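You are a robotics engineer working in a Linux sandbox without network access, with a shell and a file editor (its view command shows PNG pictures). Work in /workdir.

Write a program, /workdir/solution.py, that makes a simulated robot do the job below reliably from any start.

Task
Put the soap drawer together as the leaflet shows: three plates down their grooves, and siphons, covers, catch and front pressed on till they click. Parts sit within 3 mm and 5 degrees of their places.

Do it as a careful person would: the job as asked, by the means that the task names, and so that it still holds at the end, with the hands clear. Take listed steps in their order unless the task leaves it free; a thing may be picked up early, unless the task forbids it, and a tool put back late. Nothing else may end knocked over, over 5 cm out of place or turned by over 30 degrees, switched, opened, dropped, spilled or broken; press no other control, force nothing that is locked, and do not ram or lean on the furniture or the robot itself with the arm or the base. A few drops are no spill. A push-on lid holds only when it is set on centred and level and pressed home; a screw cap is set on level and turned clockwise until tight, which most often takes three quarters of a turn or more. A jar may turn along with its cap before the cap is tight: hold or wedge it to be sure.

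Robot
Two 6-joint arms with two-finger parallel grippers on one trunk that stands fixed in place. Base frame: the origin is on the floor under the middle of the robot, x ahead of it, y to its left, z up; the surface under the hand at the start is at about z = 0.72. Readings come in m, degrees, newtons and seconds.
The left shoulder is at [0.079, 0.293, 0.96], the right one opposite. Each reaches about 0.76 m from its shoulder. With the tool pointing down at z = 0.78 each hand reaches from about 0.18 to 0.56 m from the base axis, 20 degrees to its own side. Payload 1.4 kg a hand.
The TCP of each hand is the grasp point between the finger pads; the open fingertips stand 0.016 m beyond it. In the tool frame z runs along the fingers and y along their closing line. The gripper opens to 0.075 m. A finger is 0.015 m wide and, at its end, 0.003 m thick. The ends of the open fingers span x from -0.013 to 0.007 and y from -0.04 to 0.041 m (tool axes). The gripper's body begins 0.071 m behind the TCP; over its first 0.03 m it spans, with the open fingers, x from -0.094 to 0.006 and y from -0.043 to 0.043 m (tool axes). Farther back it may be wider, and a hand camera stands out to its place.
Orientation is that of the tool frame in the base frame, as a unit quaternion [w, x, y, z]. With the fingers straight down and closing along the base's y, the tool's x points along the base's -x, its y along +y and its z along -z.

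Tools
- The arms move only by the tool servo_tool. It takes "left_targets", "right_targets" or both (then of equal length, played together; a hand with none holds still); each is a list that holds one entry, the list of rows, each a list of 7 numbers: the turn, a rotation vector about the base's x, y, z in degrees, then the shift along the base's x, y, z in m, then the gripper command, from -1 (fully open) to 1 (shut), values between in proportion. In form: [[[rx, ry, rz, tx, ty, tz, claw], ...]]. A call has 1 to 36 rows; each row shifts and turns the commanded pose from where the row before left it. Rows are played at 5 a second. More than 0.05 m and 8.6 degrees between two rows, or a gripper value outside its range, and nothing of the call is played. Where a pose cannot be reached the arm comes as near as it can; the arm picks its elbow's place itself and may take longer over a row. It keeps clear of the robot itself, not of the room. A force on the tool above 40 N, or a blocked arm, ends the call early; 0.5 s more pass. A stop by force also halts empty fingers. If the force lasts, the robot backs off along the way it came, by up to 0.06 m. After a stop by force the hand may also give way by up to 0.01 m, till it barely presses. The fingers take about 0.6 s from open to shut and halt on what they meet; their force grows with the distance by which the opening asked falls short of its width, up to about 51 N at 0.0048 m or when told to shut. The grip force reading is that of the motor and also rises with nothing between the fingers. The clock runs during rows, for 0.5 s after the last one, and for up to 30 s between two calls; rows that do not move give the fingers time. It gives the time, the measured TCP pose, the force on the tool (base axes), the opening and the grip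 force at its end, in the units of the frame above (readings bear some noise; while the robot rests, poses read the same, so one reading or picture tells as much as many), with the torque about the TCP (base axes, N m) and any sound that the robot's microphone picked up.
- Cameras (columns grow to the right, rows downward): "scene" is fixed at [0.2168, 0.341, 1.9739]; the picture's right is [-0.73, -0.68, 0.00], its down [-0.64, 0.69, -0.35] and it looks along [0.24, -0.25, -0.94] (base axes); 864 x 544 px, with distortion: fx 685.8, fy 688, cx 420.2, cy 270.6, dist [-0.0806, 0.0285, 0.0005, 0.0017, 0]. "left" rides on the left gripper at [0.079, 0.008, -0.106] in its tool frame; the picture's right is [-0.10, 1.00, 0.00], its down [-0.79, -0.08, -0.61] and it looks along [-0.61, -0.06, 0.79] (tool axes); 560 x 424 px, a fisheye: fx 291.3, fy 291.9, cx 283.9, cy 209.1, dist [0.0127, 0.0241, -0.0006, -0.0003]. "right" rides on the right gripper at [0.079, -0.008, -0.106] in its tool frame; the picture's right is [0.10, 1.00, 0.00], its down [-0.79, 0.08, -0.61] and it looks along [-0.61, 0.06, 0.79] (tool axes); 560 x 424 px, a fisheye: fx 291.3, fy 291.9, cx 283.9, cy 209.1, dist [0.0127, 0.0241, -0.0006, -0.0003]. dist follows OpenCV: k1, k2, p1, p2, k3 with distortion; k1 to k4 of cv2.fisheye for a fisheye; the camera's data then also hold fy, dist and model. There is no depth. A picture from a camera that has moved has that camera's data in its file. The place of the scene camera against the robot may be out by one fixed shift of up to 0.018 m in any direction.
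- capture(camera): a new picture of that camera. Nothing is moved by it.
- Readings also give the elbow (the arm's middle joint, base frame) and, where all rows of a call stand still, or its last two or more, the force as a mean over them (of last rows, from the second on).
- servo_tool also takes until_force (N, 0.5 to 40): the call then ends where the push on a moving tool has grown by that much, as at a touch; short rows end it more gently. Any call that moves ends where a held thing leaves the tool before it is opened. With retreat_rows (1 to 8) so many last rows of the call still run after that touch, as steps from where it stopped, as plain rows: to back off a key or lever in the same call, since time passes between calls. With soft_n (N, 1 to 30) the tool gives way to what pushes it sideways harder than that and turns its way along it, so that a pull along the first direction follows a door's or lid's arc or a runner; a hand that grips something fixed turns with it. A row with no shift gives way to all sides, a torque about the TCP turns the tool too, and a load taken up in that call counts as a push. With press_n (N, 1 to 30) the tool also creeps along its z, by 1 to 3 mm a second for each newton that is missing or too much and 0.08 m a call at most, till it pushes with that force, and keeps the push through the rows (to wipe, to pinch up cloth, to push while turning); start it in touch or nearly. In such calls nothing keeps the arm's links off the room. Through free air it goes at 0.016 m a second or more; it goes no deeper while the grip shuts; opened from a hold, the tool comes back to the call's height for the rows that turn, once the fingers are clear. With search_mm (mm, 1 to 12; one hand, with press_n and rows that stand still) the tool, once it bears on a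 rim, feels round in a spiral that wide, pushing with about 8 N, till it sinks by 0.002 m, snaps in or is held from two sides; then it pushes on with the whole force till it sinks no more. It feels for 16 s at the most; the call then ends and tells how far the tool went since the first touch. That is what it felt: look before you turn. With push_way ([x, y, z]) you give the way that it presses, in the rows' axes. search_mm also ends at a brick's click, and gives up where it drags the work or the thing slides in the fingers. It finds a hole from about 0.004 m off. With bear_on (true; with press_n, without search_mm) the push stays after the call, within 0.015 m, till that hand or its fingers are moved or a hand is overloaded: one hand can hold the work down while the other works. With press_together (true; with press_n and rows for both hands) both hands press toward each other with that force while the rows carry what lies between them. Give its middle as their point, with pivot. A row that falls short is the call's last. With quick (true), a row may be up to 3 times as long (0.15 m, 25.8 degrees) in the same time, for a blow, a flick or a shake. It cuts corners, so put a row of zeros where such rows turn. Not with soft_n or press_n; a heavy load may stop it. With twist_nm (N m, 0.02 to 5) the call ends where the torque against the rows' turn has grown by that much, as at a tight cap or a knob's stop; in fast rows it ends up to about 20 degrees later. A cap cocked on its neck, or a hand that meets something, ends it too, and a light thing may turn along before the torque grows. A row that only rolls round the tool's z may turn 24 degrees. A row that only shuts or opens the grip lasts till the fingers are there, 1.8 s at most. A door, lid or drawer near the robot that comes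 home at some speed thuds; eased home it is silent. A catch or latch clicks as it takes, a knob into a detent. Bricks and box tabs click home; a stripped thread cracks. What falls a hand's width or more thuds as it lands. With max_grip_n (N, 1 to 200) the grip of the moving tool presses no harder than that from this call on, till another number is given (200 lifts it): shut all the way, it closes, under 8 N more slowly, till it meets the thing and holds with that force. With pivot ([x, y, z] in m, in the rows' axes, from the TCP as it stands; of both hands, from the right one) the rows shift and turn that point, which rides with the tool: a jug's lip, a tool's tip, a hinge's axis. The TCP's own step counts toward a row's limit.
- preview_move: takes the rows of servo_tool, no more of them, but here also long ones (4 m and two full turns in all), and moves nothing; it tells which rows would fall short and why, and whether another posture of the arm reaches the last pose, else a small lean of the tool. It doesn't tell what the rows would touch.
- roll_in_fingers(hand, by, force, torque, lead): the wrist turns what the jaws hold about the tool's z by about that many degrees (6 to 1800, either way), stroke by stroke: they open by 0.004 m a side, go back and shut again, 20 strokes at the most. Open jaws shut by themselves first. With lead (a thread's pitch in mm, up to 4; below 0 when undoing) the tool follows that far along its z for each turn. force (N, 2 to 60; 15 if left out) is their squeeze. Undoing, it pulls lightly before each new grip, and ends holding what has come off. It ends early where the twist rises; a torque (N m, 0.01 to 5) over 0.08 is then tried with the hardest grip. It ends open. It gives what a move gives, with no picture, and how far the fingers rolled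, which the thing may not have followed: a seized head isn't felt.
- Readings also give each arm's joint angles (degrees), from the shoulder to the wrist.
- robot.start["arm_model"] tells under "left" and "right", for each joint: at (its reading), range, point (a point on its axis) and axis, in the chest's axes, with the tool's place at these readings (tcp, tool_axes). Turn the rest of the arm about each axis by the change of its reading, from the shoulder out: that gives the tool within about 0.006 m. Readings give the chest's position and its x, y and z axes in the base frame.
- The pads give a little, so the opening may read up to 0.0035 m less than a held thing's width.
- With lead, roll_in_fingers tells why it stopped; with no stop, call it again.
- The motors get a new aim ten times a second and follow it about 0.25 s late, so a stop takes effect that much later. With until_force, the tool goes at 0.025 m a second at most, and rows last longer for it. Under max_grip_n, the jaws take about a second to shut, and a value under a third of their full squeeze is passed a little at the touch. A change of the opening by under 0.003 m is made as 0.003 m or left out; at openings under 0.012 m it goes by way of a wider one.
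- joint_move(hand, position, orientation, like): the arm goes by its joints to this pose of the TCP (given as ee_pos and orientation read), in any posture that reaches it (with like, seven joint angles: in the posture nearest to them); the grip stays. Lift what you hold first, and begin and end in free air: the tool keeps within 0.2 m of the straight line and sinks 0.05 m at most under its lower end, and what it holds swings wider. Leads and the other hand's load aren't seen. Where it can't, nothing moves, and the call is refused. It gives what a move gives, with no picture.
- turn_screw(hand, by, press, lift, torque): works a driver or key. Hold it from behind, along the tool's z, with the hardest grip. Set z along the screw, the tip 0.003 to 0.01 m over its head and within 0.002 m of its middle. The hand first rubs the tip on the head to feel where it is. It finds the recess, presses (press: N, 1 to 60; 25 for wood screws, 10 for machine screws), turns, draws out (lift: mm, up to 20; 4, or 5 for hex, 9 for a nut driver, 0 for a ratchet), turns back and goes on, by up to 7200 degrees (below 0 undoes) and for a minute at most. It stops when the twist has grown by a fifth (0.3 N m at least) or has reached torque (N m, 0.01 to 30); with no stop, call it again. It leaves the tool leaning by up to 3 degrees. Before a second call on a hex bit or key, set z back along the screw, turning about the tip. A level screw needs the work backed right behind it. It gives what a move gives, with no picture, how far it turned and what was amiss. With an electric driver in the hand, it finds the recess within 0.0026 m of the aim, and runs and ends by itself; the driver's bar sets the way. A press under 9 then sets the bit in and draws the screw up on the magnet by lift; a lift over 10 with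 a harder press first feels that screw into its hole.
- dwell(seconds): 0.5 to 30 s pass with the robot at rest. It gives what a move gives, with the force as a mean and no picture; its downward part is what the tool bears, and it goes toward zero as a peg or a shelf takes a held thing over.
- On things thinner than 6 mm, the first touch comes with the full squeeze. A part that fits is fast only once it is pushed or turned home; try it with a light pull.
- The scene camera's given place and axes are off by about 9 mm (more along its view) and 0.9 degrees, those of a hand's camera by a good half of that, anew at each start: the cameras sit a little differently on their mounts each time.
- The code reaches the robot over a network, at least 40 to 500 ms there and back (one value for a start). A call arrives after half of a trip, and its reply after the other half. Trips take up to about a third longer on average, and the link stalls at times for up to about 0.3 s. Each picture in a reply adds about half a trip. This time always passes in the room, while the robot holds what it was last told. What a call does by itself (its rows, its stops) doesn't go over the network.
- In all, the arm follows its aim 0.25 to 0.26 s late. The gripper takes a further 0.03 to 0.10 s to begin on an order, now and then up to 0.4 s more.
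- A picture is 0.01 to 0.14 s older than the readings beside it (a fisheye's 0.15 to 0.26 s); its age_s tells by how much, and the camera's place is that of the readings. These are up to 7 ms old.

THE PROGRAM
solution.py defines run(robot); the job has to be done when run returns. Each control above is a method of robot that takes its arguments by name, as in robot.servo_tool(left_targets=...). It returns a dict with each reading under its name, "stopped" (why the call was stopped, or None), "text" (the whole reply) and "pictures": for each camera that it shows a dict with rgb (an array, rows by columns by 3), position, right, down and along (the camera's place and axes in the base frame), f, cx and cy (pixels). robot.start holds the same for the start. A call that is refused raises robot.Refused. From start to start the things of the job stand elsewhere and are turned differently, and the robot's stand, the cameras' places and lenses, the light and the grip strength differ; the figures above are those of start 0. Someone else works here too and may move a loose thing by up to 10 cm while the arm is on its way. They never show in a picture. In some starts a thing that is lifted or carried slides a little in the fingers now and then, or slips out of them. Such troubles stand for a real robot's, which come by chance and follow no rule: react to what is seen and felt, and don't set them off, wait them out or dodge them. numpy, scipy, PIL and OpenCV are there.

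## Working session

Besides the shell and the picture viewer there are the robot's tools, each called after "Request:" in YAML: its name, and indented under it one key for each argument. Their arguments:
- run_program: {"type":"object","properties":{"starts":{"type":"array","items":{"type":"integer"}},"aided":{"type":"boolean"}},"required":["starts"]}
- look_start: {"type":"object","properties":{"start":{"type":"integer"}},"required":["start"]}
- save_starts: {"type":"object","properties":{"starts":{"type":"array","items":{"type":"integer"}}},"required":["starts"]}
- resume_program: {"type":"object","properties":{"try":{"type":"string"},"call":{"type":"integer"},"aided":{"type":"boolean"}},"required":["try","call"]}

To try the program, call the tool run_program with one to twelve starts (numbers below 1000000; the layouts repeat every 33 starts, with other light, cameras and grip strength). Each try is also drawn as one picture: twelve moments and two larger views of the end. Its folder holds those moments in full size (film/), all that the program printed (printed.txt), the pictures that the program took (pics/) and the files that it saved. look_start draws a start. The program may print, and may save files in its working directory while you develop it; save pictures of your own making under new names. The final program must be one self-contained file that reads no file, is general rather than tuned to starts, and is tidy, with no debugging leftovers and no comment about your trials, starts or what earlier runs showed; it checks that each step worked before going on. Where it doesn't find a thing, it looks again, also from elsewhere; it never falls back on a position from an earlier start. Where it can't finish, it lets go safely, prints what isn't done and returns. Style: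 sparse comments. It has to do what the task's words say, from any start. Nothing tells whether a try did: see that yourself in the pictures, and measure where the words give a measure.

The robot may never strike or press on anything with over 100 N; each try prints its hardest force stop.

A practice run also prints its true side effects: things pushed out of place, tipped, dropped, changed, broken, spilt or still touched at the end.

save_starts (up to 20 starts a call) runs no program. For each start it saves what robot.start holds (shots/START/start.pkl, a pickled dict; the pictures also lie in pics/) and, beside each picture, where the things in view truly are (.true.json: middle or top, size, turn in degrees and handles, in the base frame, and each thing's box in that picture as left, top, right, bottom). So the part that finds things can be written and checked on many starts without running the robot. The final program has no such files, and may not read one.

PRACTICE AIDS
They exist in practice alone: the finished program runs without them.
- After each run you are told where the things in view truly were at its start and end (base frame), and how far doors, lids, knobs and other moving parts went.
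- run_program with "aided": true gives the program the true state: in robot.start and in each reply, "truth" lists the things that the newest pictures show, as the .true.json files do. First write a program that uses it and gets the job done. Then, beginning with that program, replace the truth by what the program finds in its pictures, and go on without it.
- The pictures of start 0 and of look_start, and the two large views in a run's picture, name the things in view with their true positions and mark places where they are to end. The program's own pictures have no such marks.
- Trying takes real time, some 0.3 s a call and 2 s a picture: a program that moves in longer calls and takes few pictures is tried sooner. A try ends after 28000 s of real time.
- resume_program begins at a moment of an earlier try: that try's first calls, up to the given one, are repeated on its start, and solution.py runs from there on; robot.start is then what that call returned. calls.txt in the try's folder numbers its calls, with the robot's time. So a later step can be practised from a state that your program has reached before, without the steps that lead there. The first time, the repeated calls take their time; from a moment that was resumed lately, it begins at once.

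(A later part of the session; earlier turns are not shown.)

```bash
cd /workdir && sed -n 621,1130p solution.py
```

```text
        T = pose(exp_rot(errors[:, 6:9]), errors[:, 9:12]) @ self.kin.forward(q + offsets) @ inv(self.kin.forward(q)) @ read
        return pose(exp_rot(errors[:, 15:18]) @ T[:, :3, :3], T[:, :3, 3] + errors[:, 18:])

    def true(self, read):
        return self._model(read, (self.error * self._fade(self.kin.solve(read)[0]))[None])[0]

    @property
    def base(self):
        return nudged(np.eye(4), self.error[6:12])

    def aim(self, T):
        """The reading at which the tool truly is at T."""
        read = T
        for _ in range(5):
            read = read @ inv(self.true(read)) @ T
        return read

    def solve(self, T):
        return self.kin.solve(inv(self.base) @ T, self.error[:6])

    def expect(self):
        """Sets the tool's pose and covariance as they are before a picture is matched."""
        q = self.kin.solve(self.read)[0]
        fade = self._fade(q)
        self.error = self.error * fade
        self.error_cov = self.error_cov * np.outer(fade, fade) + np.diag(self.SPREAD ** 2 * (1 - fade ** 2))
        self.error_cov[15:, 15:] += doubt(0.2, 1.2) + self.touched * doubt(1, 3)
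        self.seen_at, self.touched = q, False
        tools = self._model(self.read, self.error + np.eye(22, 21) * self.SPREAD * 0.01)
        self.slope = np.array([twist_between(tools[-1], T) for T in tools[:-1]]).T / (self.SPREAD * 0.01)
        self.local, self.cov = tools[-1], self.slope @ self.error_cov @ self.slope.T

    def learn(self):
        before = self.slope @ self.error_cov @ self.slope.T
        gain = self.error_cov @ self.slope.T @ np.linalg.inv(before)
        for _ in range(3):
            self.error = self.error + gain @ twist_between(self.true(self.read), self.local)
        self.error_cov = self.error_cov - gain @ (before - self.cov) @ gain.T

    def hand(self, frame, width):
        fingers = [Body('finger', f, None, pose(p=EY * s * width / 2), frame) for f, s in zip(FINGERS, (1, -1))]
        return fingers + [Body('palm', PALM, None, np.eye(4), frame), Body('camera', CAMERA, None, self.camera, frame)]

    def limbs(self, T):
        joints = [self.kin.point[1], *self.solve(T)[2][:2]]
        return [Body('limb', LIMB, None, pose(facing(b - a), a)) for a, b in zip(joints, joints[1:])]

    def bodies(self):
        return self.hand(self, self.width) + self.limbs(self.T)

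    def points(self, width):
        """Points on the hand in the tool's frame, for one opening or several, and the room that each should be given."""
        one = FINGER_POINTS + np.multiply.outer(width, EY / 2)[..., None, :]
        rest = np.vstack([PALM_POINTS, apply(self.camera, CAMERA.points), apply(self.camera, CAMERA.corners)])
        room = 0.0012 + 0.05 * np.linalg.norm(np.vstack([FINGER_POINTS, FINGER_POINTS, rest]) - TIP, axis=1)
        return np.concatenate([one, one * [1, -1, 1], np.broadcast_to(rest, one.shape[:-2] + rest.shape)], -2), room

    def forearm(self, T):
        bends = self.solve(T)[2]
        s = np.linspace(0, 1, 6)[:, None]
        return np.concatenate([bends[..., :1, :] * (1 - s) + bends[..., 1:2, :] * s, bends[..., 2:, :]], -2)

    def play(self, orders, **options):
        """Leads the commanded pose through these poses, one a row, and tells whether it got there."""
        orders = np.concatenate([self.order[None], orders])
        turns = np.degrees(log_rot(orders[1:, :3, :3] @ np.swapaxes(orders[:-1, :3, :3], 1, 2)))
        rows = np.c_[turns, np.diff(orders[:, :3, 3], axis=0), np.full(len(turns), 1 - 2 * self.opening / WIDE)]
        self.order = orders[-1]
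        for some in np.array_split(rows, (len(rows) + 35) // 36):
            reply = self.link.call('servo_tool', **{self.name + '_targets': [some.tolist()]}, **options)
            if reply['stopped'] or 'out of reach' in reply['text']:
                self.order = self.read
                return False
        return True

    def steer(self, order, step=0.01, **options):
        distance, angle = gap(self.order, order)
        rows = int(max(distance / step, angle / 4)) + 1
        return self.play(blend(self.order, order, np.arange(1, rows + 1) / rows), **options)

    def line(self, T, step=0.01, **options):
        return self.steer(self.aim(T), step, **options)

    def nudge(self, T, share=1.0, step=0.004):
        """Moves the command by what the tool lacks of T, which also takes up sag and friction."""
        return self.steer(nudged(self.order, share * twist_between(self.read, self.aim(T))), step)

    def push(self, order, force):
        """Winds up the soft joints so that the tool, which rests on something at this command, pushes by that much more."""
        q = self.kin.solve(order)[0]
        tools = self.kin.forward(q + 0.01 * np.eye(7, 6))
        torques = (tools[:6, :3, 3] - tools[6, :3, 3]) @ force / np.radians(0.01)
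        self.touched = True
        return self.steer(self.kin.forward(q + np.degrees(torques / STIFFNESS)) @ inv(tools[6]) @ order, 0.004)

    def lower(self, depth):
        """Sinks by this much at most, till the load rests."""
        for _ in range(round(depth / 0.004)):
            height = self.read[2, 3]
            self.steer(shifted(self.order, -EZ * 0.004))
            if height - self.read[2, 3] < 0.002:
                break

    def route(self, waypoints):
        """Commanded poses, a row apart, as the joints turn evenly from waypoint to waypoint."""
        stops = [self.kin.solve(read)[0] for read in [self.order] + [self.aim(T) for T in waypoints]]
        stops = np.clip(stops, *self.kin.range.T)
        q = np.vstack([np.linspace(a, b, 40) for a, b in zip(stops, stops[1:])])
        dense = self.kin.forward(q)
        distance, angle = gap(dense[1:], dense[:-1])
        effort = np.r_[0, np.cumsum(np.maximum(distance / 0.025, angle / 5) + 1e-6)]
        s = np.linspace(0, 1, int(effort[-1]) + 3)[1:]
        return self.kin.forward(np.stack([np.interp(s * s * (3 - 2 * s) * effort[-1], effort, column) for column in q.T], 1))

    def set_opening(self, opening):
        if opening != self.opening:
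            self.opening = opening
            self.play(np.array([self.order] * 2))

    def view(self):
        view = View(self.link.picture(self.name), self.gain)
        view.local, view.parent = self.camera, self
        view.robot = self.bodies() + self.other.bodies()
        return view

    def calibrate(self):
        """Finds the camera's true place on the hand from the fingertips, seen against the bare table."""
        tips, seen = [], []
        for opening in (0.025, WIDE):
            self.set_opening(opening)
            self.link.call('dwell', seconds=0.5)
            view = self.view()
            view.parent = None
            pair = np.array([TIP + [0.0065, s * (self.width / 2 + 0.0017), 0] for s in (-1, 1)])
            left, top = (view.project(pair).min(0) - 40).astype(int)
            right, bottom = (view.project(pair).max(0) + 40).astype(int)
            grey = view.rgb[top:bottom, left:right].mean(2)
            labels = cv2.connectedComponents(np.uint8(grey < 0.6 * np.median(grey)))[1]
            blobs = [np.argwhere(labels == k)[:, ::-1] for k in set(labels[-1]) - {0}]
            blobs = [b for b in blobs if len(b) > 30]
            if len(blobs) != 2:
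                return False
            seen += sorted((left + b[b[:, 1] <= b[0, 1] + 1, 0].mean(), top + b[0, 1] - 0.3) for b in blobs)
            tips += list(pair)
        best = least_squares(lambda shift: (view.project(np.array(tips) - shift / 1000) - seen).ravel(), np.zeros(3))
        if np.abs(best.fun).max() > 1.5:
            return False
        self.camera = shifted(self.camera, best.x / 1000)
        return True


class Link:
    """The robot, and the readings that it gave last."""

    def __init__(self, robot, on_click):
        self.robot, self.state, self.on_click = robot, dict(robot.start), on_click
        self.arms = [Arm(self, 'left'), Arm(self, 'right')]

    def call(self, tool, **arguments):
        try:
            reply = getattr(self.robot, tool)(**arguments)
        except self.robot.Refused as refusal:
            raise Trouble(f'{tool} was refused: {refusal}') from None
        self.state.update(reply)
        for arm in self.arms:
            arm.local = arm.true(arm.read)
        if any(line.startswith('heard') and ('snap' in line or 'click' in line) for line in reply['text'].splitlines()):
            self.on_click()
        return reply

    def picture(self, camera):
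        return self.call('capture', camera=camera)['pictures'][camera]


TABLE, BOARD_TOP, RIM = 0.72, 0.728, 0.048
TAKING, LEAVING = 0.016, 0.008
TILTS = np.arange(-180, 180, 7.5)
Grasp = namedtuple('Grasp', 'pose width cost')


def opening_for(width, spare=TAKING):
    return np.minimum(width + spare, WIDE)


class Kind:
    """A shape with its grasps, the ways that it can lie, and the heights (mm) at which it enters its seat and may be let go.

    A pinch is an axis to close along, a point (mm), the width there (mm) and a cost.
    A twin is an axis and its height (mm), a half turn about which leaves the shape looking much the same.
    """

    def __init__(self, shape, pinches, rests, travel, engaged, spins=1, twins=()):
        self.shape, self.travel, self.engaged = shape, travel / 1000, engaged / 1000
        self.spins = pose(rot(EZ, np.arange(spins) * 180 / spins))
        self.twins = [pose(rot(axis, 180), 2 * EZ * height / 1000) for axis, height in twins]
        self.rests = [rot(axis, tilt) for axis, tilts in rests for tilt in tilts]
        found = []
        for (axis, point, width, cost), sign, (depth, extra) in itertools.product(pinches, (1, -1), ((5, 0), (8, 0.2), (11.5, 1))):
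            z = rot(axis, TILTS) @ (EX if axis[2] else -EZ)
            y = np.broadcast_to(sign * axis, z.shape)
            grasps = pose(np.stack([np.cross(y, z), y, z], -1), np.array(point) / 1000) @ pose(p=-EZ * depth / 1000)
            found += [(T, width / 1000, cost + extra) for T in grasps[self.admits(grasps, width / 1000)]]
        self.grasps = Grasp(*map(np.array, zip(*found)))

    def admits(self, grasps, width):
        """In which grasps nothing of the part but the pinched faces touches the hand."""
        local = apply(inv(grasps), self.shape.points[::len(self.shape.points) // 700 + 1])
        beside = np.abs(local[..., 1]) - width / 2
        blade = local * [1, 0, 1] + EY * 0.003
        in_blade = FINGERS[0].distance(blade.reshape(-1, 3)).reshape(beside.shape) < 0.0015
        in_palm = PALM.distance(local.reshape(-1, 3)).reshape(beside.shape) < 0.005
        return ~((in_blade & (beside > 0.0004) & (beside < 0.025)) | in_palm).any(1)

    def grasp(self, index):
        return Grasp(*(field[index] for field in self.grasps))

    def like(self, grasp, reach):
        distance, angle = gap(self.grasps.pose, grasp.pose)
        return (distance < reach) & (angle < 20)


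class Part(Body):
    def __init__(self, name, kind, colour, seat=(0, 0, 0), shape=None):
        super().__init__(name, shape or kind.shape, colour)
        self.kind, self.seat = kind, pose(p=np.array(seat) / 1000)
        self.snaps, self.clicked = kind.shape is not PLATE, False
        self.grip_cost, self.came_from = 0, None


def make_drawer():
    return Part('drawer', Kind(DRAWER, [(EY, (x, -37, 39), 58, 0) for x in (-15, -8, -1)], [(EY, (0,))], 0, 0), 'white')


def make_parts():
    """The parts in the leaflet's order, each with its place in the drawer (mm)."""
    plate = Kind(PLATE, [(EY, (0, 0, 57), 27.6, 0), (EX, (0, 0, 56), 5, 0.2)]
                 + [(EX, (0, y, z), 3.2, 0.5) for y in (-30, 30) for z in (8, 38)],
                 [(EY, (-89, 89))], 45, 12)
    siphon = Kind(SIPHON, [(EY, (0, 0, z), 17, 0) for z in (9, 20, 50)], [(EY, (0, 82, 102))], 30.5, 14, 12, [(EY, 28.5), (EY, 34.2)])
    cover = Kind(COVER, [(EY, (-1.5, 0, 20), 26, 0), (EX, (-1.5, 0, 20), 5, 0.2)]
                 + [(EY, (x, 0, 8), 55, 0.5) for x in (-32, 32)] + [(EZ, (x, 0, 7.4), 3.3, 0.8) for x in (-41, 39)],
                 [(EY, (0, 160, -160)), (EX, (132, -132))], 16.5, 0, twins=[(EZ, 0)])
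    catch = Kind(CATCH, [(EY, (x, 0, z), 18.9, abs(x) / 10) for x in (-3, 0, 3) for z in (7, 13, 20)]
                 + [(EY, (-2, 0, 24), 18.9, 0.4), (EX, (0, 0, 16), 14.9, 0.3), (EX, (0, 0, 7), 14.9, 0.3)],
                 [(EY, (0, 90, -90)), (EX, (90, -90))], 14, 4)
    front = Kind(FRONT, [(EX, (0, 0, 60), 10, 0)] + [(EX, (0, y, z), 10, 2) for y in (-67, 67) for z in (20, 38, 56)]
                 + [(EZ, (x, y, 34), 68, 2 + abs(y) / 60) for x in (-3, 0, 3) for y in (-62, -30, 0, 30, 62)],
                 [(EY, (0, 90, -105, -90))], 50, 20)
    return [Part('orange lint comb', plate, 'orange', (GROOVES[2], 27.5, 3), COMB),
            Part('grey divider', plate, 'grey', (GROOVES[1], 27.5, 3)),
            Part('blue liquid gate', plate, 'blue', (GROOVES[0], 27.5, 3), GATE),
            Part('back siphon', siphon, 'blue', (POSTS[1], -37, 7)),
            Part('front siphon', siphon, 'blue', (POSTS[0], -37, 7)),
            Part('yellow cover', cover, 'yellow', (POSTS[1] - 20, -37, 42)),
            Part('pink cover', cover, 'pink', (POSTS[0] - 20, -37, 42)),
            Part('red catch', catch, 'red', (106, 27, 36)),
            Part('teal front', front, 'teal', (-108.5, 0, 0))]


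def alike(other, body):
    return other is not body and other.colour in (None, body.colour, body.colour.replace('grey', 'white'))


class Patch:
    """A picture's surroundings of a point: 1 where a body's colour shows, -1 where not, 0 where that tells nothing."""

    def __init__(self, view, body, point, others):
        self.shape, eye = body.shape, view.T[:3, 3]
        self.T, self.range = pose(facing(point - eye), eye), np.linalg.norm(point - eye)
        self.cell = self.shape.radius / 20
        self.half = 38 + int(0.02 / self.cell)
        grid = np.mgrid[-self.half:self.half + 1, -self.half:self.half + 1].T.reshape(-1, 2)
        rays = np.c_[grid * self.cell, np.full(len(grid), self.range)] @ self.T[:3, :3].T
        pixels = view.project(eye + rays)
        evidence = view.inside(pixels) * (sum(likeness(sample(view.rgb, pixels), body.colour, glare) for glare in (1, 1.5)) - 1)
        for other in [*others, *view.robot]:
            if other is not body:
                beyond = (other.hit(eye, rays) - 1) * self.range / self.shape.radius
                evidence[beyond < np.where(evidence < 0, 1, 1e9 if alike(other, body) else -1)] = 0
        self.evidence = np.float32(evidence).reshape(2 * self.half + 1, -1)

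    def cells(self, points):
        local = apply(inv(self.T), points)
        return local[:, :2] / local[:, 2:] * self.range / self.cell

    def silhouette(self, T, half):
        mask = np.zeros((6 * half + 3,) * 2, np.float32)
        for value, pieces in ((1, self.shape.pieces), (0, self.shape.holes)):
            for piece in pieces:
                corners = np.int32(16 * (3 * (self.cells(apply(T, piece)) + half) + 1))
                cv2.fillConvexPoly(mask, cv2.convexHull(corners), value, shift=4)
        return cv2.resize(mask, (2 * half + 1,) * 2, interpolation=cv2.INTER_AREA)

    def best(self, R):
        """The score of the shape, so turned, at its best place, and the ray to its middle there."""
        mask = self.silhouette(pose(R, apply(self.T, EZ * self.range) - R @ self.shape.middle), 24)
        _, score, _, at = cv2.minMaxLoc(cv2.matchTemplate(self.evidence, mask, cv2.TM_CCORR))
        return score, unit(self.T[:3, :3] @ np.r_[(np.array(at) + 24 - self.half) * self.cell, self.range])

    def score(self, T):
        """The evidence within the shape's outline, and the most that it could be."""
        inside = self.silhouette(T, self.half) * self.evidence
        return inside.sum(), np.abs(inside).sum()


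class Bench:
    """What is known of the things on the table, and the looking that keeps it true."""

    def __init__(self, link):
        self.link, self.arms, self.parts = link, link.arms, make_parts()
        self.board, self.drawer = Body('board', BOARD, 'green'), make_drawer()
        self.racks = [Body('rack', RACK, 'wood', pose(p=(x / 1000, y / 1000, 0)), self.board) for x, y in RACKS]
        self.fixtures = [Body('peg', PEG, 'wood', pose(p=(x / 1000, y / 1000, 0)), self.board) for x, y in PEGS] + self.racks
        self.slab = Body('board', SLAB, None, np.eye(4), self.board)
        self.surroundings = [Body('surroundings', shape, None, np.eye(4), self.board) for shape in (LEAFLET, LAUNDRY)]
        self.stand = [Body('stand', shape, None, np.eye(4)) for shape in STAND]
        self.scene = None

    def things(self):
        return [body for body in [self.drawer, *self.parts] if body.local is not None]

    def borne_by(self, frame):
        return [body for body in [self.drawer, *self.parts] if frame in body.chain()]

    def held(self, arm):
        return next((thing for thing in self.things() if thing.parent is arm), None)

    def level(self, point):
        return BOARD_TOP if self.slab.distance(np.array([[*point[:2], BOARD_TOP]]))[0] < 0.003 else TABLE

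    def overview(self):
        picture = self.link.picture('scene')
        view = View(picture, white_balance(picture))
        view.robot = [body.frozen() for arm in self.arms for body in arm.bodies()]
        if self.scene:
            view.local = self.scene.local
        else:
            self.find_board(view)
        self.scene = view
        return view

    def find_board(self, view):
        mask = cv2.morphologyEx(np.uint8(likeness(view.rgb, 'green') > 0.5), cv2.MORPH_OPEN, np.ones((3, 3)))
        outlines = cv2.findContours(mask, cv2.RETR_EXTERNAL, cv2.CHAIN_APPROX_SIMPLE)[0]
        if outlines:
            points = view.on_level(max(outlines, key=cv2.contourArea)[:, 0], BOARD_TOP)
            middle, (a, b), yaw = cv2.minAreaRect(np.float32(points[:, :2]))
            self.board.local = pose(rot(EZ, (yaw + 90 * (a > b) + 90) % 180 - 90), (*middle, BOARD_TOP))
            view.cov = doubt(0.9, 12)
        if not outlines or match(fit([view], [view], [self.board], [8, 5, 3, 2])).share < 0.4:
            raise Trouble('the work board is not in sight')

    def recentre(self, views):
        """Moves what the scene camera has placed to where the arms have found it."""
        move = inv(nudged(np.eye(4), np.mean([arm.error[6:12] for arm in self.arms], 0) * [0, 0, 1, 1, 1, 0]))
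        for frame in (self.board, self.drawer, *self.arms, *views, *(body for view in views for body in view.robot)):
            frame.local = move @ frame.local
        for arm in self.arms:
            arm.error[6:12] = twist_between(np.eye(4), move @ arm.base)

    def spots(self, view, body):
        """Where a view has patches of a body's colour that nothing else explains, the likeliest first."""
        mask = likeness(view.rgb, body.colour) > 0.5
        mask[0, 0] = True
        pixels, eye = np.argwhere(mask)[:, ::-1], view.T[:3, 3]
        points = view.on_level(pixels, BOARD_TOP + 0.012)
        keep = (points[:, 0] > 0.17) & (np.abs(points[:, 1]) < 0.65) & (apply(inv(self.board.T), points)[:, 0] < 0.18)
        keep &= self.slab.distance(points) < 0.25
        for other in [*self.surroundings, *self.stand, *view.robot, *self.things()]:
            if alike(other, body):
                keep[keep] = np.isinf(other.hit(eye, points[keep] - eye))
        mask[mask] = keep
        _, _, stats, middles = cv2.connectedComponentsWithStats(cv2.morphologyEx(np.uint8(mask), cv2.MORPH_OPEN, np.ones((3, 3))))
        points = view.on_level(np.nan_to_num(middles), BOARD_TOP + 0.012)
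        size = stats[:, 4] * (np.linalg.norm(points - eye, axis=1) / view.focal[0] / body.shape.radius) ** 2
        return [points[k] for k in np.argsort(np.abs(np.log(size + 1e-9))) if k and 0.08 < size[k] < 6][:3]

    def search(self, body, rests, point, views, guesses=()):
        """The pose near a point that best explains the views, with its score; or None."""
        others = self.things() + self.fixtures
        patches = [Patch(view, body, point, others) for view in views]
        ranked = []
        for R in (R for rest in rests for R in rot(EZ, np.arange(0, 360, 12)) @ rest):
            scores, rays = zip(*(patch.best(R) for patch in patches))
            height = self.level(point) - ((body.shape.corners - body.shape.middle) @ R[2]).min()
            across = [max(s, 1) * (np.eye(3) - np.outer(r, r)) for s, r in zip(scores, rays)] + [30 * np.outer(EZ, EZ)]
            middle = np.linalg.solve(sum(across), sum(A @ p for A, p in zip(across, [p.T[:3, 3] for p in patches] + [EZ * height])))
            ranked.append((sum(scores), pose(R, middle - R @ body.shape.middle)))
        poses = []
        for _, T in sorted(ranked, key=lambda r: -r[0]):
            axes = slice(2, 3) if body.shape is SIPHON else slice(0, 3)
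            if len(poses) < 8 and all((T * kept)[:3, axes].sum(0).min() < 0.8 for kept in poses):
                poses.append(T)
        best, others = None, [o for o in others if o is not body]
        span = max(view.focal[0] * body.shape.radius / patch.range for view, patch in zip(views, patches))
        for k, T in enumerate([*guesses, *poses]):
            trial = Body(body.name, body.shape, body.colour, T)
            trial.cov = doubt(2, 2) if k < len(guesses) else doubt([5, 5, 10], 6) if len(views) > 1 else doubt([0.5, 0.5, 10], [6, 6, 0.5])
            share, due = match(fit([trial], views, [trial], np.geomspace(max(3, span / 8), 2, 5), others))
            score, most = np.sum([patch.score(trial.T) for patch in patches], 0)
            sunk = -self.slab.distance(apply(trial.T, body.shape.corners)).min()
            merit = max(score, most / 2) * (1 + share) ** 2 * np.interp(sunk, [0.003, 0.005], [1, 0.7])
            if (score > max(0.4 * most, 30) and share > 0.3 or share > 0.6 and due > 100) and (best is None or merit > best[0]):
                best = merit, trial.T
        return best

    def rim_places(self, view, yaws):
        """Poses of the drawer at which its rims lie best on the thin bright lines of a view."""
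        cell, half, found = 0.002, 64, []
        x, y = np.meshgrid(np.arange(0.05, 0.85, cell), np.arange(-0.45, 0.45, cell))
        rims = [piece for piece in DRAWER.pieces if piece[:, 2].max() == RIM]
        for level in (TABLE, BOARD_TOP):
            pixels = view.project(np.stack([x, y, np.full_like(x, level + RIM)], -1))
            white = np.log(sample(view.rgb.min(2), pixels) + 20)
            lines = np.minimum(cv2.morphologyEx(white, cv2.MORPH_TOPHAT, np.ones((5, 5))), 0.2) * view.inside(pixels)
            lines = cv2.GaussianBlur(lines, (0, 0), 0.8) - cv2.GaussianBlur(lines, (0, 0), 3)
            for R in rot(EZ, yaws):
                template = np.zeros((2 * half + 1,) * 2, np.float32)
                for rim in rims:
                    cv2.fillConvexPoly(template, cv2.convexHull(np.int32(16 * (rim @ R[:2].T / cell + half))), 1, shift=4)
                _, score, _, (i, j) = cv2.minMaxLoc(cv2.matchTemplate(lines, template / template.sum(), cv2.TM_CCORR))
                found.append((score, pose(R, (x[0, i + half], y[j + half, 0], level))))
        return [T for _, T in sorted(found, key=lambda f: -f[0]) if T[2, 3] == self.level(T[:3, 3])]

    def contest(self, frame, bodies, views, starts, cov, tries=1):
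        """Fits a frame from guesses round each of these poses, and gives the best share of matched edges with its pose."""
        kept, others, found = (frame.local, frame.cov), self.things() + self.fixtures, []
        twists = np.random.default_rng(0).multivariate_normal(np.zeros(6), cov, tries) * np.linspace(0, 1.5, tries)[:, None]
        reaches = [14, 9, 5, 3, 2] if views[0].fisheye else [3, 3, 2]
        for start, twist in itertools.product(starts, twists):
            frame.local, frame.cov = start, cov
            share, due = match(fit([frame], views, bodies, reaches, others, {frame: nudged(start, twist)}))
            found.append((share * (due > 25), frame.local))
        frame.local, frame.cov = kept
        return max(found, key=lambda f: f[0])

    def locate(self, body, views):
        """Looks for a body all over these views."""
        if body is self.drawer:
            places = self.rim_places(views[0], np.arange(0, 360, 3))[:6] + [body.local] * (body.local is not None)
            share, T = self.contest(body, self.borne_by(body), views, places, doubt([0.3, 0.3, 2], [3, 3, 0.3]))
            found = [(share, T)] if share > 0.65 else []
        else:
            found = [self.search(body, [], apply(T, PLATE.middle), views, [T]) for T in self.rack_places(body)]
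            for view in views:
                if not any(found):
                    found = [self.search(body, body.kind.rests, point, views) for point in self.spots(view, body)]
        if any(found):
            body.parent, body.local, body.cov = None, max(filter(None, found), key=lambda f: f[0])[1], doubt(2, 2)
            body.astray = False
        return any(found)

    def rack_places(self, body):
        return [rack.T for rack in self.racks if body.kind.shape is PLATE]

    def look(self, *arms, at=None):
        """Takes the hands' pictures and brings the hands and what they show into agreement with them."""
        self.link.call('dwell', seconds=0.5)
        views = [arm.view() for arm in arms]
        for thing in self.things():
            if thing.parent in arms:
                thing.loosen(*(([0.5, 1, 0.5], [0.3, 0.2, 0.6]) if thing.parent.touched else (0.3, 0.2)), PADS)
            elif thing.parent is None and thing is self.drawer and any(arm.touched for arm in arms):
                thing.loosen([0, 0, 2], [3, 3, 0], thing.middle)
            elif thing.parent is None and np.trace(thing.cov[3:, 3:]) < 0.002 ** 2:
                thing.loosen([0, 0, 0.4], [0.7, 0.7, 0], thing.middle)
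        for arm in arms:
            arm.expect()
        groups = self.settle(arms, views, at)
        for arm, view in zip(arms, views):
            arm.learn()
            view.attach(None)
            view.robot = [body.frozen() for body in view.robot]
        return views, groups

    def settle(self, arms, views, at=None):
        things = [thing for thing in self.things() if thing.chain()[-1] not in set(self.arms) - set(arms)]
        anchors = [self.board, *self.fixtures] + [thing for thing in things if thing.chain()[-1] not in arms]
        priors = {frame: (frame.local, frame.cov) for frame in [*arms, *things]}

        def restore(frames):
            for frame in frames:
                frame.local, frame.cov = priors[frame]

        def fit_all(reaches):
            guesses = {frame: frame.local for frame in priors}
            restore(priors)
            return fit(list(priors), views, [self.board, *self.fixtures, *things], reaches + [5, 3, 2], guesses=guesses)

        for arm, view in zip(arms, views):
            if np.trace(arm.cov[:3, :3]) > np.radians(4) ** 2:
                self.first_sight(arm, view, anchors)
        groups = fit_all([12, 8])
        if any([self.resight(arm, view, anchors, groups) for arm, view in zip(arms, views)]):
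            groups = fit_all([])
        for thing in things:
            for remedy in (self.refit, self.reverse) * (thing in (self.drawer, at)):
                if remedy(thing, views, groups):
                    priors[thing] = thing.local, doubt(0.5, 1)
                    groups = fit_all([])
        for thing in things:
            share, due = match(groups, self.witnesses(thing, groups))
            thing.astray = share < 0.25 if due > 25 else thing.astray
        restore(thing for thing in things if thing.astray)
        return groups

    def witnesses(self, thing, groups):
        """A thing that is mostly hidden is judged together with what it bears."""
        return [thing] if match(groups, [thing]).due > 80 else self.borne_by(thing)
```

```bash
cd /workdir && sed -n 1131,1480p solution.py
```

```text
    def first_sight(self, arm, view, anchors):
        """Finds a hand that may be some centimetres and degrees from where it is read."""
        read, starts = arm.T, []
        for shift in 0.03 * np.array([0 * EX, EX, -EX, EY, -EY]):
            arm.local = shifted(read, shift)
            starts.append(best_turn(view, [body for body in anchors if body in (self.board, self.drawer)]) @ inv(view.local))
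        share, T = self.contest(arm, anchors, [view], starts, doubt(4, 25))
        arm.local = T if share > 0.5 else read
        if arm.local is read:
            raise Trouble(f"the {arm.name} hand's picture doesn't show what it should")

    def resight(self, arm, view, anchors, groups):
        """Tries other poses for a hand whose picture matches poorly, and tells whether one was better."""
        groups = [e for e in groups if e.view is view and e.body in anchors]
        whole, drawer = match(groups), match(groups, [self.drawer])
        if (whole.due < 150 or whole.share > 0.45) and (drawer.due < 150 or drawer.share > 0.72):
            return False
        share, T = self.contest(arm, anchors, [view], [arm.T], doubt(1, 3), 6)
        if share > max(whole.share + 0.06, 0.55):
            arm.local = T
        return arm.local is T

    def reverse(self, part, views, groups):
        """Turns a part's pose round if it matches better that way, and tells whether it does."""
        before = match(groups, [part])
        if before.due < 80 or before.share > 0.75 or part.clicked or not part.kind.twins:
            return False
        share, turned = self.contest(part, [part], views, part.local @ part.kind.twins, doubt(2, 2))
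        if share > max(0.6, 0.08 + self.contest(part, [part], views, [part.local, *(turned @ part.kind.twins)], doubt(2, 2))[0]):
            part.local = turned
        return part.local is turned

    def refit(self, thing, views, groups):
        """Looks for a thing that matches poorly nearby, and tells whether it was found."""
        bodies = self.witnesses(thing, groups)
        before = match(groups, bodies)
        if before.due <= 25 or before.share > (0.6 if thing is self.drawer else 0.5):
            return False
        starts, spread = [thing.local], Frame(thing.local)
        spread.cov = doubt(1, 0.5)
        if thing.parent in self.arms:
            spread.loosen([3, 15, 3], [4, 0, 4], PADS)
        else:
            spread.loosen(*((5, 4) if thing.parent else ([0, 0, 8], [8, 8, 0])), apply(thing.local, thing.shape.middle))
        if thing.parent is None and thing is self.drawer:
            starts += self.rim_places(views[0], heading(thing.T) + np.arange(-15, 16, 3))[:1]
        elif thing.parent is None:
            eye, ray = views[0].T[:3, 3], Patch(views[0], thing, thing.middle, self.things()).best(thing.T[:3, :3])[1]
            starts.append(shifted(thing.T, eye + ray * (thing.middle[2] - eye[2]) / ray[2] - thing.middle))
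        share, local = self.contest(thing, bodies, views, starts, spread.cov, 12 // len(starts))
        if share > max(0.6, before.share + (0.15 if thing is self.drawer else 0.3)):
            thing.local = local
        return thing.local is local


BACK = pose(p=(0, 0, -0.035))
HALF_BACK = pose(p=(0, 0, -0.014))
Step = namedtuple('Step', 'arm grasp place')


def clearance(points, room, obstacles, floor=TABLE):
    """For each set of points, the least distance to the obstacles beyond the room that each point needs."""
    flat = points.reshape(-1, 3)
    least = np.minimum(flat[:, 2] - floor, 0.09)
    for body in obstacles:
        corners = apply(body.T, body.shape.corners)
        near = np.flatnonzero(flat[:, 2] < corners[:, 2].max() + least)
        for k in (1, 0):
            near = near[(flat[near, k] > corners[:, k].min() - least[near]) & (flat[near, k] < corners[:, k].max() + least[near])]
        if len(near):
            least[near] = np.minimum(least[near], body.distance(flat[near]))
    return (least.reshape(points.shape[:-1]) - room).min(-1)


def cheapest(cost, most):
    return np.argsort(cost)[:min(most, np.isfinite(cost).sum())]


def strain(room):
    return np.where(room > 2, 14 / (np.maximum(room, 2) + 1), np.inf)


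def tightness(clear):
    return np.where(clear > 0, 0.002 / (np.maximum(clear, 0) + 0.0012), np.inf)


class Planner:
    """Chooses grasps, hand-overs, viewpoints and ways through free air."""

    def __init__(self, bench):
        self.bench = bench
        self.random = np.random.default_rng(0)

    def obstacles(self, without=None):
        bench = self.bench
        standing = [thing for thing in bench.things() if not {without, *bench.arms} & set(thing.chain())]
        return standing + bench.stand + [bench.slab, *bench.surroundings, *bench.fixtures] * (bench.board.local is not None)

    def rival(self, arm):
        return arm.other.bodies() + self.bench.borne_by(arm.other) + [Body('berth', BERTH, None, arm.other.T)]

    def free(self, arm, tools, obstacles, loaded=True, floor=TABLE):
        """The clearance of the hand, its load and the forearm at each of these poses."""
        points, room = arm.points(arm.width)
        for thing in self.bench.borne_by(arm) * loaded:
            some = thing.shape.points[::len(thing.shape.points) // 120 + 1]
            points, room = np.vstack([points, apply(inv(arm.T) @ thing.T, some)]), np.r_[room, np.full(len(some), 0.002)]
        return np.minimum(clearance(apply(tools, points), room, obstacles, floor), clearance(arm.forearm(tools), 0.045, obstacles))

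    def way(self, arm, goal):
        """Waypoints to a pose that keep clear of everything, or None."""
        start, obstacles = arm.T, self.obstacles() + self.rival(arm)
        options = [[]]
        for rise in (0.04, 0.09, 0.15):
            first, last = (shifted(T, EZ * rise - EX * rise * (T[0, 3] > 0.45) / 2) for T in (start, goal))
            options += [[first], [last], [first, last]]
        middle = (arm.solve(start)[0] + arm.solve(goal)[0]) / 2
        for spread in np.linspace(5, 30, 40):
            via = arm.kin.forward(middle + self.random.normal(0, spread, 6))
            options += [[via], [shifted(start, EZ * 0.04), via, shifted(goal, EZ * 0.04)]]
        ends = self.free(arm, np.array([start, goal]), obstacles)
        best, best_margin = None, -0.012
        for option in options:
            stops = np.array([start, *option, goal])
            q, room, _ = arm.solve(stops)
            if room[1:-1].min(initial=1) <= 0:
                continue
            tools = arm.kin.forward(np.vstack([np.linspace(a, b, int(np.abs(b - a).max() / 2) + 4) for a, b in zip(q, q[1:])]))
            tools = goal @ inv(tools[-1]) @ tools
            distance, angle = gap(tools[1:], tools[:-1])
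            gone = np.r_[0, np.cumsum(distance + angle / 1000)]
            wanted = np.minimum(0.02, np.minimum(ends[0] + 0.25 * gone, ends[1] + 0.25 * (gone[-1] - gone)) - 0.002)
            clear = self.free(arm, tools, obstacles)
            margin = (clear - wanted).min()
            if margin > best_margin and clear.min() > min(0.004, ends.min() - 0.002):
                best, best_margin = stops[1:], margin
                if margin > 0:
                    break
        return best

    def vantages(self, arm, points, distance, across=None, lowest=0, avoid=()):
        """Poses from which the hand's camera sees these points, if it can at right angles to another line of sight."""
        uniform, count, target = self.random.uniform, 20000, points.mean(0)
        R = rot(EZ, uniform(-180, 180, count)) @ rot(EY, uniform(0, 80, count)) @ rot(EZ, uniform(-180, 180, count)) @ DOWN
        sights = unit(np.c_[uniform(-0.65, 0.65, count), uniform(-0.5, -0.2, count), np.ones(count)])
        ways, ranges = np.einsum('nij,nj->ni', R @ arm.camera[:3, :3], sights), distance * uniform(1, 2, count)
        tools = pose(R, target - ways * ranges[:, None] - R @ arm.camera[:3, 3])
        q, room, _ = arm.solve(tools)
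        cost = (2 * ranges / distance + strain(room - 3) + np.abs(q - arm.solve(arm.T)[0]).max(1) / 120
                + 3 * np.abs(ways[:, 2] + 0.72) + np.abs(sights[:, 0]) + np.where((tools[:, :3, 3] < [0.2, -1, lowest]).any(1), np.inf, 0))
        if across is not None:
            cost += 3 * (unit(ways[:, :2]) @ unit(across[:2])) ** 2
        index = []
        for some in np.array_split(cheapest(cost, count), 20):
            if len(some) and len(index) < 80:
                apart = self.free(arm, tools[some], [*self.rival(arm), *avoid])
                cost[some] += 60 * np.maximum(0, 0.035 - apart)
                index += list(some[(apart > 0.012) & (self.free(arm, tools[some], self.obstacles()) > 0.02)])[:80]
        blocking = self.obstacles() + arm.other.bodies() + [body for body in avoid if body.shape is not BERTH]
        for k in index:
            eye = apply(tools[k], arm.camera[:3, 3])
            bodies = [body for body in blocking if body.distance(points).max() > 0.002] + arm.hand(Frame(tools[k]), arm.width)
            cost[k] += 8 * np.any([body.hit(eye, points - eye) < 0.98 for body in bodies], 0).mean()
        return tools[index][cheapest(cost[index], 4)]

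    def rate(self, arm, part, place, grasps, rise, spare=TAKING, slack=0.0, care=1.0):
        """For each grasp of a part at a place, its cost and the best of the part's equal poses there."""
        places = place @ part.kind.spins
        tools = places[:, None] @ grasps.pose
        cost = strain(np.min([arm.solve(T)[1] for T in (tools, shifted(tools, EZ * rise), tools @ BACK)], 0) + 2000 * slack * (part.parent is arm))
        obstacles, opening = self.obstacles(part), opening_for(grasps.width, spare)
        for move, width in ((np.eye(4), opening), (np.eye(4), grasps.width), (HALF_BACK, opening), (BACK, opening)):
            spin, index = np.nonzero(np.isfinite(cost))
            if len(index):
                points, room = arm.points(width[index])
                cost[spin, index] += tightness(clearance(apply(tools[spin, index] @ move, points), care * (room - slack), obstacles)) / 2
        middle, index = apply(place, part.shape.middle), np.isfinite(cost)
        sights = apply(tools[index], arm.camera[:3, 3]) - middle
        cost[index] += np.any([body.hit(middle, sights) < 1 for body in obstacles], 0) + np.maximum(0, 1 - 2 * unit(sights)[:, 2])
        shown = np.abs(unit(sights) @ place[:3, :3]) @ unit(1 / (part.shape.high - part.shape.low))
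        cost[index] += 8 * np.maximum(0, 0.6 - shown)
        return cost, tools, places

    def picks(self, arm, part):
        grasps = part.kind.grasps
        costs, _, places = zip(*(self.rate(arm, part, part.T, grasps, 0.03, *margins)
                                 for margins in ((TAKING,), (LEAVING, 0.0015), (LEAVING, 0.0025, 0.25))))
        cost = np.min([cost + 5 * k for k, cost in enumerate(costs)], 0)
        return cost.min(0) + grasps.cost, places[0][cost.argmin(0)]

    def opening(self, arm, part, grasp):
        """How far the fingers can open round a part."""
        openings = opening_for(grasp.width, np.linspace(TAKING, LEAVING, 5))
        points, room = arm.points(openings)
        clear = clearance(apply(part.T @ grasp.pose, points), room, self.obstacles(part))
        return openings[np.minimum(clear, 0.001).argmax()]

    def lean(self, arm, tools):
        """The sine of the angle by which the wrist stands beside the fingertips."""
        return np.linalg.norm(unit(arm.solve(tools)[2][..., 2, :] - tools[..., :3, 3])[..., :2], axis=-1)

    def insertions(self, arm, part, grasps, slack=0.0, pressing=False):
        """For each grasp, the cost of seating a part with it, or of setting it on for another grasp to press."""
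        costs, spots = [], []
        for height in {0, 0 if pressing else part.kind.engaged}:
            place = shifted(self.bench.drawer.T @ part.seat, EZ * height)
            cost, tools, places = self.rate(arm, part, place, grasps, 0 if pressing else part.kind.travel + 0.02 - height, LEAVING, slack)
            costs.append(cost + (12 if pressing else 4) * self.lean(arm, tools) ** 2 + (height > 0))
            spots.append(places)
        cost = np.vstack(costs)
        return cost.min(0) + 3 * grasps.cost, np.vstack(spots)[cost.argmin(0)]

    def workplaces(self):
        """Places for the drawer on the table before the board, where both hands reach it upright, the best first."""
        bench, uniform = self.bench, self.random.uniform
        edge = apply(bench.board.T, SLAB.corners)[:, 0].min()
        x, y, yaw = edge - uniform(0.09, 0.135, 400), uniform(-0.1, 0.15, 400), uniform(70, 110, 400)
        places = pose(rot(EZ, yaw), np.c_[x, y, np.full(400, TABLE)])
        outline = np.vstack([DRAWER.points[::12], apply(bench.parts[-1].seat, FRONT.points[::12])])
        clear = clearance(apply(places, outline), 0.01, self.obstacles(bench.drawer), floor=0)
        cost = 10 * (np.abs(x - 0.32) + np.abs(y)) + np.abs(yaw - 90) / 100 + 2 * tightness(clear)
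        return places[np.argsort(cost)[:min(5, np.isfinite(cost).sum())]]

    def parking(self, part):
        """A place on the board where a held part can be put down as it is gripped."""
        arm, count = part.parent, 1500
        R = rot(EZ, self.random.uniform(0, 360, count)) @ self.random.choice(part.kind.rests, count)
        xy = apply(self.bench.board.T, self.random.uniform([-0.1, -0.25, 0], [0, 0.25, 0], (count, 3))) - R @ part.shape.middle
        places = pose(R, np.c_[xy[:, :2], BOARD_TOP - (R[:, 2] @ part.shape.corners.T).min(1)])
        tools = shifted(places, EZ * 0.008) @ inv(part.local)
        cost = strain(arm.solve(shifted(tools, EZ * 0.03))[1]) + tightness(self.free(arm, tools, self.obstacles()))
        return places[cost.argmin()] if np.isfinite(cost.min()) else part.came_from

    def removal(self, thing, places):
        """The steps that pick a thing up and put it down at the first of these places that allows it."""
        picks = {arm: self.picks(arm, thing)[0] for arm in self.bench.arms}
        for place in places:
            costs = {arm: cost + self.rate(arm, thing, place, thing.kind.grasps, 0.04)[0][0] for arm, cost in picks.items()}
            arm = min(costs, key=lambda arm: costs[arm].min())
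            if np.isfinite(costs[arm].min()):
                return [Step(arm, thing.kind.grasp(costs[arm].argmin()), T) for T in (thing.T, place)]
        raise Trouble(f'no way was found to move the {thing.name}')

    def apart(self, giver, given, taken):
        """The clearance between the hands for one grasp of the giver and many of the taker."""
        taker, clear = giver.other, []
        for given_move, given_width, taken_move, taken_width in (
                (np.eye(4), given.width, np.eye(4), opening_for(taken.width)), (np.eye(4), given.width, np.eye(4), taken.width),
                (np.eye(4), given.width, HALF_BACK, opening_for(taken.width)),
                (np.eye(4), opening_for(given.width), np.eye(4), taken.width), (HALF_BACK, opening_for(given.width), np.eye(4), taken.width)):
            points, room = taker.points(taken_width)
            hand = giver.hand(Frame(given.pose @ given_move), given_width) + [Body('berth', BERTH, None, given.pose @ given_move)]
            clear.append(clearance(apply(taken.pose @ taken_move, points), 1.5 * room, hand, -1))
        return np.min(clear, 0)

    def meeting(self, giver, part, given, taken):
        """Where both hands can hold the part by these grasps, with the cost of that place."""
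        count, taker = 6000, giver.other
        R = Rotation.random(count, self.random).as_matrix()
        middles = self.random.uniform([0.36, -0.15, 0.78], [0.54, 0.15, 0.92], (count, 3))
        places = pose(R, middles - R @ part.shape.middle)
        cost = 8 * (middles[:, 2] - 0.78) + 10 * np.maximum(0, 0.46 - middles[:, 0])
        for arm, grasp in ((giver, given), (taker, taken)):
            for move in (np.eye(4), BACK @ BACK):
                index = np.flatnonzero(np.isfinite(cost))
                cost[index] += strain(arm.solve(places[index] @ grasp.pose @ move)[1] - 4) / 2
        index = cheapest(cost, 200)
        for arm, grasp in ((giver, given), (taker, taken)):
            if len(index):
                index = index[self.free(arm, places[index] @ grasp.pose, self.obstacles(part), loaded=False) > 0.025]
        for k in index:
            load = apply(places[k], part.shape.points[::5])
            limbs = taker.limbs(places[k] @ taken.pose)
            if min(clearance(load, 0.025, self.obstacles(part)), self.free(giver, places[k] @ given.pose, limbs, loaded=False) - 0.03) > 0:
                return cost[k], places[k]
        return np.inf, None

    def onward(self, part, giver, given, ends, relays=0):
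        """The cheapest hand-overs from one grasp to the part's seat, as their cost and their steps."""
        taker, grasps = giver.other, part.kind.grasps
        cost = (grasps.cost + self.random.uniform(0, 1, len(grasps.cost)) if relays else ends[taker][0]).copy()
        cost[grasps.pose[:, :3, 2] @ given.pose[:3, 2] > 0.5] = np.inf
        index = cheapest(cost, 300)
        best = np.inf, []
        if len(index):
            clear = self.apart(giver, given, part.kind.grasp(index))
            cost[index] += 2 * tightness(clear) + 900 * np.maximum(0, 0.006 - clear)
            found = 0
            for k in sorted(index[np.isfinite(cost[index])], key=lambda k: cost[k])[:20]:
                taken = part.kind.grasp(k)
                extra, place = self.meeting(giver, part, given, taken)
                if place is not None:
                    rest, steps = self.onward(part, taker, taken, ends) if relays else (0, [Step(taker, taken, ends[taker][1][k])])
                    best = min(best, (4 + cost[k] + extra + rest, [Step(taker, taken, place)] + steps), key=lambda b: b[0])
                    found += np.isfinite(rest)
                    if found > 2:
                        break
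        return best

    def plan(self, part):
        """Steps that bring a part to its seat: its pick if it lies, any hand-overs, and last the insertion."""
        ends = {arm: self.insertions(arm, part, part.kind.grasps) for arm in self.bench.arms}
        plans, starts = [], []
        if part.parent:
            arm, grasp = part.parent, Grasp(inv(part.local), part.parent.width, part.grip_cost)
            cost, places = self.insertions(arm, part, Grasp(*(np.array([field]) for field in grasp)), slack=0.002)
            plans.append((cost[0] - 3, [Step(arm, grasp, places[0])]))
            starts.append((0, arm, grasp, []))
        else:
            for arm in self.bench.arms:
                cost, places = self.picks(arm, part)
                k = (cost + ends[arm][0]).argmin()
                plans.append((cost[k] + ends[arm][0][k], [Step(arm, part.kind.grasp(k), P[k]) for P in (places, ends[arm][1])]))
                for _ in range(14):
                    k = cost.argmin()
                    if np.isfinite(cost[k]):
                        grasp = part.kind.grasp(k)
                        starts.append((cost[k], arm, grasp, [Step(arm, grasp, places[k])]))
                        cost[part.kind.like(grasp, 0.008)] = np.inf
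        least = min(cost.min() for cost, _ in ends.values())
        for relays in (0, 1):
            for cost, arm, grasp, steps in sorted(starts, key=lambda s: s[0])[:28 - 22 * relays]:
                if cost + least + 6 * (relays + 1) < min(plan[0] for plan in plans):
                    rest, more = self.onward(part, arm, grasp, ends, relays)
                    plans.append((cost + rest, steps + more))
        cost, steps = min(plans, key=lambda plan: plan[0])
        return steps if np.isfinite(cost) else []


class Hands:
    """The moves that the job is made of. Each checks itself, and raises Trouble if it didn't work."""

    def __init__(self, robot):
        self.link = Link(robot, self.hear_click)
        self.bench = Bench(self.link)
        self.planner = Planner(self.bench)
        self.arms, self.parts, self.drawer = self.link.arms, self.bench.parts, self.bench.drawer

    def hear_click(self):
        for part in self.parts:
            part.clicked |= part.parent in self.arms and gap(part.T, self.seat(part))[0] < 0.03

    def go(self, arm, goal):
        """Moves a hand through free air, and tells whether there was a way."""
        way = self.planner.way(arm, goal)
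        if way is not None and not arm.play(arm.route(way)):
            raise Trouble(f'the {arm.name} arm was stopped on its way')
        return way is not None

    def travel(self, arm, goal):
```

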